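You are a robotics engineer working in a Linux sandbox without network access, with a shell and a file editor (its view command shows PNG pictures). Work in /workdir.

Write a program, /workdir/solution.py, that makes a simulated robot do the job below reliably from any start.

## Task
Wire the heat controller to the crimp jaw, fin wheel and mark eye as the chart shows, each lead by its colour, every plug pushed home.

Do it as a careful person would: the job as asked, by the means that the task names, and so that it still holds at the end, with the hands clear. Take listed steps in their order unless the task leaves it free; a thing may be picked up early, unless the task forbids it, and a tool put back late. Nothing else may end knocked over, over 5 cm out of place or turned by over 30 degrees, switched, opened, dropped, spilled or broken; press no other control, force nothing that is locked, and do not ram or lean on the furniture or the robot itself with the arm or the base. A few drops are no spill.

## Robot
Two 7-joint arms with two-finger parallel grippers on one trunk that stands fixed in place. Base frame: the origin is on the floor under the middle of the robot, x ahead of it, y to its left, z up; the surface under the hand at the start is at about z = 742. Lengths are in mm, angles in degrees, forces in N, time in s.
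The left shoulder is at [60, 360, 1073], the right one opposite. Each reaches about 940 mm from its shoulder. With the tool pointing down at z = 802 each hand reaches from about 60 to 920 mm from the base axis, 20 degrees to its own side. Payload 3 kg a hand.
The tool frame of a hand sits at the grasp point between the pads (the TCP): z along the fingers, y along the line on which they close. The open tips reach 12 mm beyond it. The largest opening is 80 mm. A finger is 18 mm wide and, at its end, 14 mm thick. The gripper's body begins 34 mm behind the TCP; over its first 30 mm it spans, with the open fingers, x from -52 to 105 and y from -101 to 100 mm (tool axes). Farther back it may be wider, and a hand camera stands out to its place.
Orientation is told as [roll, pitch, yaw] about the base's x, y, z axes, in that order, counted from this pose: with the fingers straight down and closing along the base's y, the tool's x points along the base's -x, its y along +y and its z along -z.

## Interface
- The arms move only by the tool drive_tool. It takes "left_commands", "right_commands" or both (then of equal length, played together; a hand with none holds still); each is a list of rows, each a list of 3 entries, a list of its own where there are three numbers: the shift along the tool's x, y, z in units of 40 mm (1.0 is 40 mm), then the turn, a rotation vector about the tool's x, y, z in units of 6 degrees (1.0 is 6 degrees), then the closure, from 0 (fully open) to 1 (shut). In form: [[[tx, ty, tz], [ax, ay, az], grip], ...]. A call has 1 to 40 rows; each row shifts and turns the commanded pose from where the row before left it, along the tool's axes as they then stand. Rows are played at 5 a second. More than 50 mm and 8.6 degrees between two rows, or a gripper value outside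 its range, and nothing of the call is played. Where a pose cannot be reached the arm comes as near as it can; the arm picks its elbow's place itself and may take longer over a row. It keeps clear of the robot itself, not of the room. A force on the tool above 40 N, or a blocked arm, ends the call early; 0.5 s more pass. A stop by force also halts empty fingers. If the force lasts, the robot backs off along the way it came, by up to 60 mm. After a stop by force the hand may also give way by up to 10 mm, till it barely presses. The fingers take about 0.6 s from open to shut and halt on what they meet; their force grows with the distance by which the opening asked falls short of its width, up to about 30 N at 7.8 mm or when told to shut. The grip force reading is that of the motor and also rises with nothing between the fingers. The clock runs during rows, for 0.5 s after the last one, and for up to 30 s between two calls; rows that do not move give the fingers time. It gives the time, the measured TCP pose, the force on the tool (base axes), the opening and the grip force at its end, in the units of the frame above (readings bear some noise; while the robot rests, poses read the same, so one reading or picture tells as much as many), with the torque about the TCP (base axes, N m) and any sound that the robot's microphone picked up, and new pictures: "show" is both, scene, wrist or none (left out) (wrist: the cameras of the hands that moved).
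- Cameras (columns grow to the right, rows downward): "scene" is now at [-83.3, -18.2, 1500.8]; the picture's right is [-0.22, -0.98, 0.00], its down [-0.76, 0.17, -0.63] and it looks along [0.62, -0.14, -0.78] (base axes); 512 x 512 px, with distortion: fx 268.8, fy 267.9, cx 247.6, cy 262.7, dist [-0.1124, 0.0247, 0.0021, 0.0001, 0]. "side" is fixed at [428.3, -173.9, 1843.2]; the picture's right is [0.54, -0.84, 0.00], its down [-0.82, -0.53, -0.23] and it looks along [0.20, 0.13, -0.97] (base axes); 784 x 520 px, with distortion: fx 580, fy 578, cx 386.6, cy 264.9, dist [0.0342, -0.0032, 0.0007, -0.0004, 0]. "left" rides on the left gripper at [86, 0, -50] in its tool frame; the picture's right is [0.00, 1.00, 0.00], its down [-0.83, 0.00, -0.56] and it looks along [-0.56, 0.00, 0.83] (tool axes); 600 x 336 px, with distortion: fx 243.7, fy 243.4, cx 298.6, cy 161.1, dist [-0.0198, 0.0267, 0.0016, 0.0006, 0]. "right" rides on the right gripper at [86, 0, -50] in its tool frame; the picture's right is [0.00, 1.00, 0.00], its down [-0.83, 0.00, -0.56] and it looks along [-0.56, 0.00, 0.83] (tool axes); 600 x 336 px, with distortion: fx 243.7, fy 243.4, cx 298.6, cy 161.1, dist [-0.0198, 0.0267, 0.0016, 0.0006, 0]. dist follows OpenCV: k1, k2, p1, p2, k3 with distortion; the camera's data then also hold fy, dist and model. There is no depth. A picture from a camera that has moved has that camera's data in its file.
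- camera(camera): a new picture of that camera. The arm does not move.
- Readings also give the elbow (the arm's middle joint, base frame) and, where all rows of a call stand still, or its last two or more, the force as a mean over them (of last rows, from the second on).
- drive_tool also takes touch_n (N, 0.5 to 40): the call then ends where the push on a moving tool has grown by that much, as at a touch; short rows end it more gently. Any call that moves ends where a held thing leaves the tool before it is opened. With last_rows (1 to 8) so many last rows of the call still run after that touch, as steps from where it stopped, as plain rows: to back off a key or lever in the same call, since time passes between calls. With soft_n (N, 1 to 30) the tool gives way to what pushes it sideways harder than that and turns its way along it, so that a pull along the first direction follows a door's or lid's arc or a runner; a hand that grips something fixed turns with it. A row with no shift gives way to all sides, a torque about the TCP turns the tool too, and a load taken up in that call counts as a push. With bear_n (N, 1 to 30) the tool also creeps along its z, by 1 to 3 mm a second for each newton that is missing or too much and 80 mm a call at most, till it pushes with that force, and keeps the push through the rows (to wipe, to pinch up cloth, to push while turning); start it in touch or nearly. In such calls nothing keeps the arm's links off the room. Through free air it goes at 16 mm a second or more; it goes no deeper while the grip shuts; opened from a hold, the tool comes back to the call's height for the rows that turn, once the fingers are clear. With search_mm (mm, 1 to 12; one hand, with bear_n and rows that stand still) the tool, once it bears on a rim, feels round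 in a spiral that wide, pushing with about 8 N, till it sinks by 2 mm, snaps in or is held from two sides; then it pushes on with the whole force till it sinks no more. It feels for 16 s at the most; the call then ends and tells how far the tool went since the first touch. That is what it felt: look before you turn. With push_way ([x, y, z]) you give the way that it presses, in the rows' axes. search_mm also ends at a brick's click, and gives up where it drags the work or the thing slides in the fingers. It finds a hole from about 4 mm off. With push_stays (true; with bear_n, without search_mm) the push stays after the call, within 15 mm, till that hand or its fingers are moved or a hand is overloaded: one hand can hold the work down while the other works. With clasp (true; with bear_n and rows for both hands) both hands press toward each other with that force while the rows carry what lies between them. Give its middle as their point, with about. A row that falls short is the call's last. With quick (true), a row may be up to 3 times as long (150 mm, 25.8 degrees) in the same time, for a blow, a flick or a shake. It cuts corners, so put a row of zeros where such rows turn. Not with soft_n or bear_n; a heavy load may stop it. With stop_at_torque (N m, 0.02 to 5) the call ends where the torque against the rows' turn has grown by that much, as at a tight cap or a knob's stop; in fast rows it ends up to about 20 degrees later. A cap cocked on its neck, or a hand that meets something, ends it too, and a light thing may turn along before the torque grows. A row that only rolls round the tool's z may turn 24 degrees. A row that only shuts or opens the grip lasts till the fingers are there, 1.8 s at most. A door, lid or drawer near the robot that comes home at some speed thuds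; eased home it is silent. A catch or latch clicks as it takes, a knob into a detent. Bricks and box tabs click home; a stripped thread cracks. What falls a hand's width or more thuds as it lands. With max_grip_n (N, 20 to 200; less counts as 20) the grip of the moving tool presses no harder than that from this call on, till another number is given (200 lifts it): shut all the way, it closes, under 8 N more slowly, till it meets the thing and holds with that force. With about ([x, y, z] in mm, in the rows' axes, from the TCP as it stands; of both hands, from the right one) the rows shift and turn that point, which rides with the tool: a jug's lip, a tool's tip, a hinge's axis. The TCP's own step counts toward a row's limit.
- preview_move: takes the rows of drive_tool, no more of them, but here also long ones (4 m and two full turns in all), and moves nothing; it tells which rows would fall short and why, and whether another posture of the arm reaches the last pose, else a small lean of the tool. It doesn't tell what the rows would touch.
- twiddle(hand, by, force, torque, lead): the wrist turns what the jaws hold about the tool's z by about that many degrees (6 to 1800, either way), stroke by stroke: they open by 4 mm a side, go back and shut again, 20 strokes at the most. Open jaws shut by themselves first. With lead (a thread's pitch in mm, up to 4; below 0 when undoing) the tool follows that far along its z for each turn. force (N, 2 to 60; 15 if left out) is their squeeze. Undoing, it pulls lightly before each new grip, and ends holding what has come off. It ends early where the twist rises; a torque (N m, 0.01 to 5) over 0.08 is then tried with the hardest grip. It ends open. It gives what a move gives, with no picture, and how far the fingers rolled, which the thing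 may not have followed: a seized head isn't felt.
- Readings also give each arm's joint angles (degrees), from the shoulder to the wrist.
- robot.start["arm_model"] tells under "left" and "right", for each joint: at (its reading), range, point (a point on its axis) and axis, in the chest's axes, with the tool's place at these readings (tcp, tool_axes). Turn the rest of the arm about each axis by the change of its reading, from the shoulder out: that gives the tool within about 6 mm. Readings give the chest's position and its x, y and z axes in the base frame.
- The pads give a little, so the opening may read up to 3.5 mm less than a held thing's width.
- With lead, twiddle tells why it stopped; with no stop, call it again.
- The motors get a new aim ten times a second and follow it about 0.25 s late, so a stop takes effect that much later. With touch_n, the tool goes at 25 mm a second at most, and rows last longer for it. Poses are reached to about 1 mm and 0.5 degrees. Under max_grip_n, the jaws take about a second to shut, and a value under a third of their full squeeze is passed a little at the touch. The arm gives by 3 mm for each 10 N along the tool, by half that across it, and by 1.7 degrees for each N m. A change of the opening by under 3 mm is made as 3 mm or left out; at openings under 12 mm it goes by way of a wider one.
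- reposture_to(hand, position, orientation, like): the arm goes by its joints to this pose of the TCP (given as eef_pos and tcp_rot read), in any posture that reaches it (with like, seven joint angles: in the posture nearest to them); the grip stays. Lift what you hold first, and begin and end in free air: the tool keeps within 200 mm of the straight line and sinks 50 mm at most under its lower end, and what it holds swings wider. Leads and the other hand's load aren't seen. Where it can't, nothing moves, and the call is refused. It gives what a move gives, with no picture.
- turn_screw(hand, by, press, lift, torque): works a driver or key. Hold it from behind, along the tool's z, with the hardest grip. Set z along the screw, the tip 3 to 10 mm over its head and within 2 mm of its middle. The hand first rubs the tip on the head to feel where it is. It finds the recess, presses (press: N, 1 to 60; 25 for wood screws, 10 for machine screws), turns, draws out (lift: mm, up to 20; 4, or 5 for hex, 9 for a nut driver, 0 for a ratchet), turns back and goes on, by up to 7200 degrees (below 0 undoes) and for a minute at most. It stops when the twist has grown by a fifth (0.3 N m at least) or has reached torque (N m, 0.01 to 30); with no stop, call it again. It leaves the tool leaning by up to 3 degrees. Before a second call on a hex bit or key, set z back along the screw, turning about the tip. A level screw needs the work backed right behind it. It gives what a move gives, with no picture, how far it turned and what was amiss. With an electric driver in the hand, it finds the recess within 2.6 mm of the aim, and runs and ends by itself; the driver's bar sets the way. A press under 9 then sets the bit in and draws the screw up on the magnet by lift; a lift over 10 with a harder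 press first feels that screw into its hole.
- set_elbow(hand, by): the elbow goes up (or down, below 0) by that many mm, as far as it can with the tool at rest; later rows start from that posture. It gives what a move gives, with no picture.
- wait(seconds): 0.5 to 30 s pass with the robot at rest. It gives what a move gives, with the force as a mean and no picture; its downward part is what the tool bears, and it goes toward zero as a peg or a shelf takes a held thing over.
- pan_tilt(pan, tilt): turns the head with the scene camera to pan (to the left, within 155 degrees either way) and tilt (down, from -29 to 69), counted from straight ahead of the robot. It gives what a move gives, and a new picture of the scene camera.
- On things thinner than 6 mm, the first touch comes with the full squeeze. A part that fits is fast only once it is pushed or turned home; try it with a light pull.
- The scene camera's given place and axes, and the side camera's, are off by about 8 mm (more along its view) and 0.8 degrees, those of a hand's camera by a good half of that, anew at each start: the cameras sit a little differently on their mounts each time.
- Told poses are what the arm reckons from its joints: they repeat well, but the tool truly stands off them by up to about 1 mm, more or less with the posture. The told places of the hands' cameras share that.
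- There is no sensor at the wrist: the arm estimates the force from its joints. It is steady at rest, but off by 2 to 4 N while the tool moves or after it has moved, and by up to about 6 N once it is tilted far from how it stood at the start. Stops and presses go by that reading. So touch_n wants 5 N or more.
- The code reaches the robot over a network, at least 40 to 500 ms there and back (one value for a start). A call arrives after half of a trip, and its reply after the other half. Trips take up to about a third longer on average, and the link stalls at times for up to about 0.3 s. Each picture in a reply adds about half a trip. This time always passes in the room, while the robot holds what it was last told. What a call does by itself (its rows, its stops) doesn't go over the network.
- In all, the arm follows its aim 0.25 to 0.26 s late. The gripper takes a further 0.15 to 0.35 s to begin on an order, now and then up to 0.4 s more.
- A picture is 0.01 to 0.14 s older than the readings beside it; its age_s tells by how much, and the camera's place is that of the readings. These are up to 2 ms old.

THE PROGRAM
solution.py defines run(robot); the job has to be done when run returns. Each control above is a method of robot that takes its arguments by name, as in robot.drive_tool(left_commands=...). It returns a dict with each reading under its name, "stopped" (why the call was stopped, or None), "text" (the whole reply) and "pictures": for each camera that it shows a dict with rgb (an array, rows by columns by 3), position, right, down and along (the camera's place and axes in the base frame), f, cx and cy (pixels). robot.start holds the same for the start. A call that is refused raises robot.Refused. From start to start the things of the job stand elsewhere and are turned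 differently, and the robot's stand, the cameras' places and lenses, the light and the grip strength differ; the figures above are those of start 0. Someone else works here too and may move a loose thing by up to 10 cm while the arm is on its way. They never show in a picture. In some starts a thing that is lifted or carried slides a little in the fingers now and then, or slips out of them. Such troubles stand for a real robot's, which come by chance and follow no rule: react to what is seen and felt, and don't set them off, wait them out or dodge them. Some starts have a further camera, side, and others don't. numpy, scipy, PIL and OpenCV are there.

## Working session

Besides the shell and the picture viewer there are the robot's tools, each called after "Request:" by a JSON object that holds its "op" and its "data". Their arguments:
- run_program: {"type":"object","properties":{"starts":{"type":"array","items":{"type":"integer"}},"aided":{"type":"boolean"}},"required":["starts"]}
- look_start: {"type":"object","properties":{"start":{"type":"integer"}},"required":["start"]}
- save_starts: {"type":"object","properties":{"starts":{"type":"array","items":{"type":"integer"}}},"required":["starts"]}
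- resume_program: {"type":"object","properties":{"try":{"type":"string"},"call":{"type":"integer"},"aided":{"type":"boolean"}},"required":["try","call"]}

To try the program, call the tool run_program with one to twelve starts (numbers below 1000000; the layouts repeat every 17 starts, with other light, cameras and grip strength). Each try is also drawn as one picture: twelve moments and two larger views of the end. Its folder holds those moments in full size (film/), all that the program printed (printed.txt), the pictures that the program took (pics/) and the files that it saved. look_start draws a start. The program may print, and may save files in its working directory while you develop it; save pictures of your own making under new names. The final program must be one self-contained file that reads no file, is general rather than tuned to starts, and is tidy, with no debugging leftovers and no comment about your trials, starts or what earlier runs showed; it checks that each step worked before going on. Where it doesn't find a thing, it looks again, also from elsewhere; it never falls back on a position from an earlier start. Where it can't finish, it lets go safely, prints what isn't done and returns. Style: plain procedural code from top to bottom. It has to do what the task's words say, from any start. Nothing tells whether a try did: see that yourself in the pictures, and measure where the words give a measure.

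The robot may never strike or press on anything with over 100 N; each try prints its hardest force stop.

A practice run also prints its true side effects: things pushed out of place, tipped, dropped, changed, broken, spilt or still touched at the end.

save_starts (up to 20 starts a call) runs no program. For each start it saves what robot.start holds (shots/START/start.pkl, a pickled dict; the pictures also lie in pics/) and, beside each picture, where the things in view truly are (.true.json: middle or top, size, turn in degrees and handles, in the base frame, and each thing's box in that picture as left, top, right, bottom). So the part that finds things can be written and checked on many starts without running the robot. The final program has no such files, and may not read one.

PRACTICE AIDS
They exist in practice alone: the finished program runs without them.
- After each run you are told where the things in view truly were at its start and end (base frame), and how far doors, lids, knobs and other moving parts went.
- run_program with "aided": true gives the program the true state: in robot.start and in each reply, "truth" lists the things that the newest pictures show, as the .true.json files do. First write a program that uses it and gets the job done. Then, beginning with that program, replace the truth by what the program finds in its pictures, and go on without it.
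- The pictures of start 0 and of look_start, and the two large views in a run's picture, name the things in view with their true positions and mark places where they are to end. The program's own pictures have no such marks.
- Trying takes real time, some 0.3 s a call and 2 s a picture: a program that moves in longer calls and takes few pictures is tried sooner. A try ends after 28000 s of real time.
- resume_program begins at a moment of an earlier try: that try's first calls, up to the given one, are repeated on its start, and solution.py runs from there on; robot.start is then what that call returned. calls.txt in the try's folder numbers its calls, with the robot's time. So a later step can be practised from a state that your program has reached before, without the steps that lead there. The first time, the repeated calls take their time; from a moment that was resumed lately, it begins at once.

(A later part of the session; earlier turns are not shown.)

Request:
{"op": "run_program", "data": {"starts": [228,229,230,231,232,233,234,235,236,237], "aided": false}}

```text
start 228: the program ran to its end; ended at 1834 s after 654 calls; force stops 0; side effects: none; picture: runs/038_start228/film.png
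truly, at the start (base frame, mm): green lead middle [633.0, -34.0, 743.0]; green plug middle [756.0, 10.0, 747.0], turned -78.0 degrees; green plug middle [754.0, -109.0, 747.0], turned -109.0 degrees; red lead middle [649.0, 116.0, 743.0]; red plug middle [717.0, 210.0, 747.0], turned -59.0 degrees; red plug middle [780.0, 173.0, 747.0], turned -54.0 degrees; yellow lead middle [525.0, -426.0, 743.0]; yellow plug middle [661.0, -506.0, 747.0], turned -129.0 degrees; yellow plug middle [528.0, -547.0, 747.0], turned -145.0 degrees; blue lead middle [566.0, -219.0, 746.0]; blue plug middle [681.0, -126.0, 747.0], turned -67.0 degrees; blue plug middle [672.0, -225.0, 749.0], turned -58.0 degrees; orange lead middle [513.0, -307.0, 743.0]; orange plug middle [637.0, -285.0, 747.0], turned -105.0 degrees; orange plug middle [637.0, -350.0, 747.0], turned -78.0 degrees
truly, at the end (base frame, mm): green lead middle [658.0, -7.0, 761.0]; green plug middle [785.0, 54.0, 784.0], turned -96.0 degrees; green plug middle [769.0, -99.0, 784.0], turned -96.0 degrees; red lead middle [669.0, -7.0, 766.0]; red plug middle [791.0, 106.0, 784.0], turned -96.0 degrees; red plug middle [764.0, -143.0, 784.0], turned -96.0 degrees; yellow lead middle [670.0, -360.0, 773.0]; yellow plug middle [759.0, -188.0, 784.0], turned -96.0 degrees; yellow plug middle [721.0, -551.0, 784.0], turned -97.0 degrees; blue lead middle [636.0, -340.0, 760.0]; blue plug middle [755.0, -233.0, 784.0], turned -96.0 degrees; blue plug middle [732.0, -448.0, 784.0], turned -96.0 degrees; orange lead middle [654.0, -318.0, 769.0]; orange plug middle [737.0, -396.0, 784.0], turned 83.0 degrees; orange plug middle [750.0, -278.0, 784.0], turned -96.0 degrees

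start 229: the program ran to its end; ended at 1249 s after 526 calls; force stops 0; side effects: none; picture: runs/038_start229/film.png
truly, at the start (base frame, mm): green lead middle [615.0, 262.0, 738.0]; green plug middle [738.0, 292.0, 742.0], turned -104.0 degrees; green plug middle [737.0, 182.0, 742.0], turned -113.0 degrees; red lead middle [582.0, 372.0, 739.0]; red plug middle [675.0, 483.0, 742.0], turned -71.0 degrees; red plug middle [684.0, 407.0, 742.0], turned -36.0 degrees; yellow lead middle [632.0, -129.0, 738.0]; yellow plug middle [749.0, -32.0, 742.0], turned -52.0 degrees; yellow plug middle [752.0, -210.0, 742.0], turned -111.0 degrees; blue lead middle [585.0, 71.0, 738.0]; blue plug middle [716.0, 114.0, 742.0], turned -85.0 degrees; blue plug middle [698.0, 71.0, 742.0], turned -65.0 degrees; orange lead middle [610.0, -135.0, 739.0]; orange plug middle [671.0, -40.0, 742.0], turned -70.0 degrees; orange plug middle [769.0, -124.0, 742.0], turned -77.0 degrees
truly, at the end (base frame, mm): green lead middle [656.0, 245.0, 756.0]; green plug middle [771.0, 332.0, 779.0], turned -86.0 degrees; green plug middle [780.0, 178.0, 779.0], turned -86.0 degrees; red lead middle [668.0, 244.0, 762.0]; red plug middle [767.0, 383.0, 780.0], turned -86.0 degrees; red plug middle [783.0, 133.0, 779.0], turned -85.0 degrees; yellow lead middle [727.0, -99.0, 774.0]; yellow plug middle [786.0, 88.0, 780.0], turned -85.0 degrees; yellow plug middle [809.0, -276.0, 780.0], turned -87.0 degrees; blue lead middle [682.0, -72.0, 759.0]; blue plug middle [789.0, 43.0, 779.0], turned -85.0 degrees; blue plug middle [802.0, -172.0, 780.0], turned -86.0 degrees; orange lead middle [674.0, -70.0, 755.0]; orange plug middle [791.0, -1.0, 779.0], turned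 -87.0 degrees; orange plug middle [799.0, -120.0, 779.0], turned -87.0 degrees

start 230: the program ran to its end; ended at 1399 s after 566 calls; force stops 0; side effects: none; picture: runs/038_start230/film.png
truly, at the start (base frame, mm): green lead middle [559.0, 47.0, 745.0]; green plug middle [709.0, 44.0, 748.0], turned -102.0 degrees; green plug middle [638.0, -46.0, 748.0], turned -110.0 degrees; red lead middle [633.0, 283.0, 744.0]; red plug middle [766.0, 255.0, 748.0], turned -128.0 degrees; red plug middle [708.0, 171.0, 748.0], turned -123.0 degrees; yellow lead middle [419.0, -495.0, 744.0]; yellow plug middle [556.0, -448.0, 748.0], turned -78.0 degrees; yellow plug middle [523.0, -533.0, 748.0], turned -60.0 degrees; blue lead middle [559.0, 6.0, 744.0]; blue plug middle [710.0, -2.0, 748.0], turned -102.0 degrees; blue plug middle [631.0, -94.0, 748.0], turned -116.0 degrees; orange lead middle [465.0, -239.0, 744.0]; orange plug middle [561.0, -138.0, 748.0], turned -47.0 degrees; orange plug middle [587.0, -223.0, 748.0], turned -47.0 degrees
truly, at the end (base frame, mm): green lead middle [607.0, 4.0, 764.0]; green plug middle [735.0, 64.0, 785.0], turned -97.0 degrees; green plug middle [716.0, -89.0, 785.0], turned -98.0 degrees; red lead middle [617.0, 3.0, 768.0]; red plug middle [741.0, 116.0, 786.0], turned -97.0 degrees; red plug middle [711.0, -134.0, 785.0], turned -97.0 degrees; yellow lead middle [614.0, -351.0, 783.0]; yellow plug middle [705.0, -178.0, 785.0], turned -97.0 degrees; yellow plug middle [662.0, -540.0, 786.0], turned -97.0 degrees; blue lead middle [601.0, -320.0, 773.0]; blue plug middle [700.0, -223.0, 785.0], turned -96.0 degrees; blue plug middle [674.0, -437.0, 786.0], turned 83.0 degrees; orange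 lead middle [569.0, -301.0, 763.0]; orange plug middle [695.0, -267.0, 786.0], turned -97.0 degrees; orange plug middle [680.0, -386.0, 786.0], turned -97.0 degrees

start 231: the program ran to its end; ended at 1189 s after 520 calls; force stops 0; side effects: none; picture: runs/038_start231/film.png
truly, at the start (base frame, mm): green lead middle [580.0, 21.0, 742.0]; green plug middle [667.0, 134.0, 744.0], turned -50.0 degrees; green plug middle [682.0, 70.0, 744.0], turned -35.0 degrees; red lead middle [649.0, 355.0, 740.0]; red plug middle [756.0, 327.0, 744.0], turned -154.0 degrees; red plug middle [714.0, 213.0, 744.0], turned -143.0 degrees; yellow lead middle [631.0, -481.0, 740.0]; yellow plug middle [703.0, -362.0, 744.0], turned -47.0 degrees; yellow plug middle [774.0, -475.0, 744.0], turned -73.0 degrees; blue lead middle [627.0, -13.0, 740.0]; blue plug middle [759.0, -8.0, 744.0], turned -106.0 degrees; blue plug middle [738.0, -85.0, 744.0], turned -106.0 degrees; orange lead middle [602.0, -261.0, 740.0]; orange plug middle [691.0, -153.0, 744.0], turned -55.0 degrees; orange plug middle [732.0, -250.0, 744.0], turned -53.0 degrees
truly, at the end (base frame, mm): green lead middle [663.0, 132.0, 758.0]; green plug middle [783.0, 208.0, 782.0], turned -90.0 degrees; green plug middle [781.0, 54.0, 782.0], turned -91.0 degrees; red lead middle [674.0, 135.0, 763.0]; red plug middle [784.0, 260.0, 782.0], turned -91.0 degrees; red plug middle [780.0, 9.0, 782.0], turned -90.0 degrees; yellow lead middle [708.0, -217.0, 777.0]; yellow plug middle [780.0, -35.0, 782.0], turned -91.0 degrees; yellow plug middle [775.0, -400.0, 782.0], turned -91.0 degrees; blue lead middle [663.0, -187.0, 762.0]; blue plug middle [779.0, -80.0, 781.0], turned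 -91.0 degrees; blue plug middle [776.0, -296.0, 782.0], turned -91.0 degrees; orange lead middle [656.0, -178.0, 759.0]; orange plug middle [779.0, -125.0, 782.0], turned -92.0 degrees; orange plug middle [777.0, -244.0, 782.0], turned -91.0 degrees

start 232: the program ran to its end; ended at 1463 s after 543 calls; force stops 0; side effects: none; picture: runs/038_start232/film.png
truly, at the start (base frame, mm): green lead middle [451.0, -110.0, 738.0]; green plug middle [589.0, -68.0, 741.0], turned -77.0 degrees; green plug middle [560.0, -173.0, 741.0], turned -94.0 degrees; red lead middle [498.0, 31.0, 737.0]; red plug middle [623.0, 49.0, 741.0], turned -105.0 degrees; red plug middle [622.0, -16.0, 741.0], turned -90.0 degrees; yellow lead middle [446.0, -514.0, 737.0]; yellow plug middle [567.0, -437.0, 741.0], turned -70.0 degrees; yellow plug middle [564.0, -523.0, 741.0], turned -66.0 degrees; blue lead middle [554.0, -135.0, 740.0]; blue plug middle [692.0, -122.0, 741.0], turned -136.0 degrees; blue plug middle [634.0, -177.0, 741.0], turned -137.0 degrees; orange lead middle [407.0, -191.0, 736.0]; orange plug middle [538.0, -211.0, 741.0], turned -115.0 degrees; orange plug middle [502.0, -282.0, 741.0], turned -121.0 degrees
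truly, at the end (base frame, mm): green lead middle [645.0, -7.0, 756.0]; green plug middle [779.0, 35.0, 779.0], turned -104.0 degrees; green plug middle [742.0, -114.0, 779.0], turned -104.0 degrees; red lead middle [656.0, -10.0, 757.0]; red plug middle [791.0, 85.0, 779.0], turned -103.0 degrees; red plug middle [731.0, -158.0, 779.0], turned -104.0 degrees; yellow lead middle [608.0, -362.0, 774.0]; yellow plug middle [720.0, -202.0, 778.0], turned -104.0 degrees; yellow plug middle [632.0, -556.0, 779.0], turned -104.0 degrees; blue lead middle [575.0, -348.0, 758.0]; blue plug middle [709.0, -245.0, 779.0], turned -104.0 degrees; blue plug middle [657.0, -455.0, 779.0], turned -105.0 degrees; orange lead middle [564.0, -320.0, 757.0]; orange plug middle [698.0, -289.0, 779.0], turned -104.0 degrees; orange plug middle [670.0, -405.0, 779.0], turned -104.0 degrees

start 233: the program ran to its end; ended at 1312 s after 572 calls; force stops 0; side effects: none; picture: runs/038_start233/film.png
truly, at the start (base frame, mm): green lead middle [449.0, 93.0, 752.0]; green plug middle [544.0, 90.0, 756.0], turned -108.0 degrees; green plug middle [587.0, 92.0, 757.0], turned -119.0 degrees; red lead middle [569.0, 418.0, 752.0]; red plug middle [720.0, 401.0, 756.0], turned -129.0 degrees; red plug middle [611.0, 288.0, 756.0], turned -119.0 degrees; yellow lead middle [523.0, -239.0, 752.0]; yellow plug middle [668.0, -205.0, 756.0], turned -93.0 degrees; yellow plug middle [614.0, -346.0, 756.0], turned -117.0 degrees; blue lead middle [581.0, 72.0, 752.0]; blue plug middle [684.0, 131.0, 756.0], turned -90.0 degrees; blue plug middle [724.0, 33.0, 756.0], turned -91.0 degrees; orange lead middle [582.0, -36.0, 752.0]; orange plug middle [702.0,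 -74.0, 756.0], turned -126.0 degrees; orange plug middle [684.0, -118.0, 756.0], turned -120.0 degrees
truly, at the end (base frame, mm): green lead middle [628.0, 194.0, 773.0]; green plug middle [746.0, 114.0, 794.0], turned 90.0 degrees; green plug middle [747.0, 269.0, 794.0], turned 90.0 degrees; red lead middle [639.0, 196.0, 773.0]; red plug middle [748.0, 321.0, 794.0], turned -90.0 degrees; red plug middle [746.0, 69.0, 794.0], turned -90.0 degrees; yellow lead middle [675.0, -157.0, 788.0]; yellow plug middle [746.0, 25.0, 793.0], turned -90.0 degrees; yellow plug middle [743.0, -340.0, 794.0], turned -91.0 degrees; blue lead middle [630.0, -127.0, 775.0]; blue plug middle [745.0, -21.0, 794.0], turned -89.0 degrees; blue plug middle [744.0, -236.0, 794.0], turned -90.0 degrees; orange lead middle [623.0, -126.0, 770.0]; orange plug middle [745.0, -65.0, 794.0], turned -90.0 degrees; orange plug middle [744.0, -184.0, 794.0], turned -90.0 degrees

start 234: the program ran to its end; ended at 1336 s after 487 calls; force stops 0; side effects: none; picture: runs/038_start234/film.png
truly, at the start (base frame, mm): green lead middle [525.0, -140.0, 751.0]; green plug middle [634.0, -128.0, 755.0], turned -111.0 degrees; green plug middle [660.0, -164.0, 755.0], turned -81.0 degrees; red lead middle [615.0, 16.0, 751.0]; red plug middle [711.0, 107.0, 755.0], turned -65.0 degrees; red plug middle [751.0, 17.0, 755.0], turned -87.0 degrees; yellow lead middle [430.0, -545.0, 751.0]; yellow plug middle [569.0, -478.0, 755.0], turned -77.0 degrees; yellow plug middle [536.0, -623.0, 755.0], turned -90.0 degrees; blue lead middle [530.0, -248.0, 751.0]; blue plug middle [657.0, -260.0, 755.0], turned -109.0 degrees; blue plug middle [644.0, -311.0, 755.0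], turned -105.0 degrees; orange lead middle [506.0, -405.0, 751.0]; orange plug middle [629.0, -431.0, 755.0], turned -111.0 degrees; orange plug middle [622.0, -453.0, 755.0], turned -104.0 degrees
truly, at the end (base frame, mm): green lead middle [642.0, -90.0, 769.0]; green plug middle [775.0, -37.0, 793.0], turned -101.0 degrees; green plug middle [746.0, -189.0, 793.0], turned -101.0 degrees; red lead middle [653.0, -92.0, 775.0]; red plug middle [784.0, 13.0, 793.0], turned -100.0 degrees; red plug middle [737.0, -233.0, 793.0], turned -101.0 degrees; yellow lead middle [627.0, -444.0, 788.0]; yellow plug middle [729.0, -277.0, 793.0], turned -101.0 degrees; yellow plug middle [661.0, -636.0, 793.0], turned -101.0 degrees; blue lead middle [588.0, -407.0, 774.0]; blue plug middle [720.0, -321.0, 793.0], turned -101.0 degrees; blue plug middle [680.0, -534.0, 793.0], turned -101.0 degrees; orange lead middle [582.0, -397.0, 770.0]; orange plug middle [712.0, -366.0, 793.0], turned -101.0 degrees; orange plug middle [690.0, -483.0, 793.0], turned -101.0 degrees

start 235: the program ran to its end; ended at 1439 s after 546 calls; force stops 0; side effects: none; picture: runs/038_start235/film.png
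truly, at the start (base frame, mm): green lead middle [541.0, 297.0, 746.0]; green plug middle [661.0, 362.0, 750.0], turned -75.0 degrees; green plug middle [667.0, 287.0, 750.0], turned -80.0 degrees; red lead middle [572.0, 446.0, 746.0]; red plug middle [682.0, 459.0, 750.0], turned -109.0 degrees; red plug middle [709.0, 429.0, 750.0], turned -79.0 degrees; yellow lead middle [662.0, -238.0, 746.0]; yellow plug middle [745.0, -136.0, 750.0], turned -67.0 degrees; yellow plug middle [807.0, -240.0, 750.0], turned -60.0 degrees; blue lead middle [616.0, 33.0, 748.0]; blue plug middle [687.0, 141.0, 750.0], turned -53.0 degrees; blue plug middle [742.0, 80.0, 751.0], turned -52.0 degrees; orange lead middle [633.0, 8.0, 748.0]; orange plug middle [766.0, -11.0, 750.0], turned -118.0 degrees; orange plug middle [726.0, -83.0, 750.0], turned -113.0 degrees
truly, at the end (base frame, mm): green lead middle [633.0, 255.0, 765.0]; green plug middle [741.0, 348.0, 788.0], turned -81.0 degrees; green plug middle [762.0, 196.0, 788.0], turned -82.0 degrees; red lead middle [643.0, 259.0, 770.0]; red plug middle [733.0, 399.0, 788.0], turned -81.0 degrees; red plug middle [769.0, 151.0, 788.0], turned -82.0 degrees; yellow lead middle [733.0, -83.0, 782.0]; yellow plug middle [775.0, 107.0, 788.0], turned -82.0 degrees; yellow plug middle [827.0, -255.0, 788.0], turned -82.0 degrees; blue lead middle [684.0, -61.0, 765.0]; blue plug middle [781.0, 62.0, 788.0], turned -81.0 degrees; blue plug middle [812.0, -152.0, 788.0], turned -82.0 degrees; orange lead middle [676.0, -60.0, 765.0]; orange plug middle [788.0, 17.0, 788.0], turned -82.0 degrees; orange plug middle [805.0, -100.0, 788.0], turned -82.0 degrees

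start 236: the program ran to its end; ended at 1383 s after 605 calls; force stops 0; side effects: none; picture: runs/038_start236/film.png
truly, at the start (base frame, mm): green lead middle [599.0, 62.0, 737.0]; green plug middle [623.0, 212.0, 741.0], turned -27.0 degrees; green plug middle [729.0, 105.0, 741.0], turned -39.0 degrees; red lead middle [682.0, 409.0, 737.0]; red plug middle [807.0, 412.0, 741.0], turned -107.0 degrees; red plug middle [797.0, 329.0, 741.0], turned -113.0 degrees; yellow lead middle [506.0, -373.0, 737.0]; yellow plug middle [578.0, -257.0, 741.0], turned -48.0 degrees; yellow plug middle [638.0, -342.0, 741.0], turned -63.0 degrees; blue lead middle [508.0, -49.0, 738.0]; blue plug middle [643.0, -20.0, 741.0], turned -93.0 degrees; blue plug middle [624.0, -91.0, 741.0], turned -90.0 degrees; orange lead middle [467.0, -133.0, 739.0]; orange plug middle [585.0, -135.0, 741.0], turned -115.0 degrees; orange plug middle [586.0, -209.0, 741.0], turned -110.0 degrees
truly, at the end (base frame, mm): green lead middle [658.0, 123.0, 768.0]; green plug middle [776.0, 187.0, 779.0], turned 82.0 degrees; green plug middle [754.0, 35.0, 779.0], turned 82.0 degrees; red lead middle [659.0, 129.0, 757.0]; red plug middle [783.0, 239.0, 779.0], turned -98.0 degrees; red plug middle [748.0, -10.0, 779.0], turned -98.0 degrees; yellow lead middle [648.0, -224.0, 771.0]; yellow plug middle [742.0, -54.0, 779.0], turned -98.0 degrees; yellow plug middle [691.0, -415.0, 779.0], turned -100.0 degrees; blue lead middle [609.0, -188.0, 754.0]; blue plug middle [736.0, -99.0, 779.0], turned -98.0 degrees; blue plug middle [705.0, -312.0, 778.0], turned -99.0 degrees; orange lead middle [602.0, -184.0, 754.0]; orange plug middle [729.0, -143.0, 779.0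], turned -98.0 degrees; orange plug middle [713.0, -261.0, 779.0], turned -99.0 degrees

start 237: the program ran to its end; ended at 1122 s after 493 calls; force stops 0; side effects: none; picture: runs/038_start237/film.png
truly, at the start (base frame, mm): green lead middle [589.0, 163.0, 751.0]; green plug middle [678.0, 258.0, 755.0], turned -40.0 degrees; green plug middle [712.0, 198.0, 755.0], turned -66.0 degrees; red lead middle [536.0, 273.0, 751.0]; red plug middle [555.0, 382.0, 755.0], turned -42.0 degrees; red plug middle [669.0, 358.0, 755.0], turned -40.0 degrees; yellow lead middle [555.0, -259.0, 751.0]; yellow plug middle [690.0, -181.0, 755.0], turned -66.0 degrees; yellow plug middle [664.0, -324.0, 755.0], turned -90.0 degrees; blue lead middle [543.0, 68.0, 752.0]; blue plug middle [653.0, 62.0, 755.0], turned -107.0 degrees; blue plug middle [671.0, 78.0, 755.0], turned -108.0 degrees; orange lead middle [528.0, -154.0, 751.0]; orange plug middle [609.0, -47.0, 755.0], turned -56.0 degrees; orange plug middle [663.0, -132.0, 755.0], turned -66.0 degrees
truly, at the end (base frame, mm): green lead middle [605.0, 224.0, 768.0]; green plug middle [705.0, 323.0, 792.0], turned -77.0 degrees; green plug middle [738.0, 173.0, 792.0], turned -77.0 degrees; red lead middle [615.0, 232.0, 771.0]; red plug middle [694.0, 374.0, 792.0], turned -77.0 degrees; red plug middle [748.0, 129.0, 792.0], turned -77.0 degrees; yellow lead middle [728.0, -107.0, 791.0]; yellow plug middle [757.0, 85.0, 792.0], turned -77.0 degrees; yellow plug middle [835.0, -271.0, 792.0], turned -78.0 degrees; blue lead middle [692.0, -96.0, 783.0]; blue plug middle [813.0, -170.0, 792.0], turned -78.0 degrees; blue plug middle [767.0, 41.0, 792.0], turned -78.0 degrees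; orange lead middle [668.0, -77.0, 771.0]; orange plug middle [777.0, -3.0, 792.0], turned -78.0 degrees; orange plug middle [802.0, -119.0, 792.0], turned -78.0 degrees
```

```bash
cd /workdir && cmp solution.py dev/old/solution_v9.py && echo SAME && wc -l solution.py && python3 -c "import ast;ast.parse(open('solution.py').read());print('parses')" && grep -n -i "chart" solution.py | head -40 && sed -n 1,90p solution.py
```

```text
SAME
1727 solution.py
parses
23:# The wiring chart: a lead's colour, and the two sockets that it joins.
24:CHART = {
31:COLOURS = tuple(CHART)
544:        for socket in cell["seated"] & set(CHART[colour]):
874:    anchors = [socket_place(cell, socket) for socket in CHART[plug["colour"]] if socket in cell["seated"]]
932:STATES = np.arange(4 ** len(CHART))
933:LEAD_STATES = STATES[:, None] >> 2 * np.arange(len(CHART)) & 3
1062:    sockets = sorted(CHART[colour], key=lambda socket: flat(cell, socket_place(cell, socket)).real)
1681:        elif len(cell["seated"]) < 2 * len(CHART):
1724:    for colour, sockets in CHART.items():
"""Wires the heat controller to the crimp jaw, the fin wheel and the mark eye.

The hands' cameras first find the four devices. Then, in each round, they survey the leads on the bench, a plan
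picks the plug that hinders the rest least, and one hand either plugs it in or moves it to where it can be taken.

Lengths are in mm, angles in degrees, forces in N; places are in the base frame.
"""
from itertools import combinations, islice, product

import cv2
import numpy as np
from scipy.ndimage import map_coordinates
from scipy.optimize import least_squares, minimize
from scipy.spatial import cKDTree
from scipy.spatial.transform import Rotation

HANDS = ("left", "right")
SIDE = {"left": 1.0, "right": -1.0}
SHOULDERS = np.array([[60.0, 360.0, 0.0], [60.0, -360.0, 0.0]])
UP = np.array([0.0, 0.0, 1.0])
TOOL_DOWN = np.diag([-1.0, 1.0, -1.0])

# The wiring chart: a lead's colour, and the two sockets that it joins.
CHART = {
    "green": (("controller", "1"), ("crimp jaw", "probe")),
    "red": (("controller", "2"), ("crimp jaw", "heat")),
    "yellow": (("controller", "3"), ("mark eye", "signal")),
    "blue": (("controller", "4"), ("fin wheel", "probe")),
    "orange": (("controller", "5"), ("fin wheel", "heat")),
}
COLOURS = tuple(CHART)


# ---------------------------------------------------------------- geometry

def turn(axis, angle):
    return Rotation.from_euler(axis, angle, degrees=True).as_matrix()


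def ahead(yaw):
    return np.array([np.cos(np.radians(yaw)), np.sin(np.radians(yaw)), 0.0])


def rightward(yaw):
    return ahead(yaw - 90.0)


def bearing(vector):
    return float(np.degrees(np.arctan2(vector[1], vector[0])))


def wrap(angle):
    return (angle + 180.0) % 360.0 - 180.0


def ramp(value, low, high):
    return np.clip((value - low) / (high - low), 0.0, 1.0)


def pose_at(place, yaw, tilt):
    """A hand's pose: its camera is on the side toward yaw, and its fingers lean that way by tilt."""
    return np.array([*place, yaw, tilt], float)


def shifted(pose, shift):
    return pose + np.append(shift, (0.0, 0.0))


def frame_of(pose):
    return pose[:3], turn("z", pose[3]) @ turn("y", -pose[4]) @ TOOL_DOWN @ turn("z", 180.0)


def pose_of(frame, near_yaw):
    place, axes = frame
    yaw = near_yaw + wrap(bearing(axes[:, 1]) + 90.0 - near_yaw)
    return pose_at(place, yaw, np.degrees(np.arctan2(axes[:, 2] @ ahead(yaw), -axes[2, 2])))


def poses_along(start, goals, stride, swing):
    """Steps that lead from start through the goals, none longer than stride or turning by more than swing."""
    poses = []
    for goal in goals:
        change = goal - start
        count = int(np.ceil(max(np.linalg.norm(change[:3]) / stride, np.hypot(*change[3:]) / swing, 0.5)))
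        poses.extend(np.linspace(start, goal, count + 1)[1:])
        start = goal
    return poses


def along_and_across(points, place, yaw):
```

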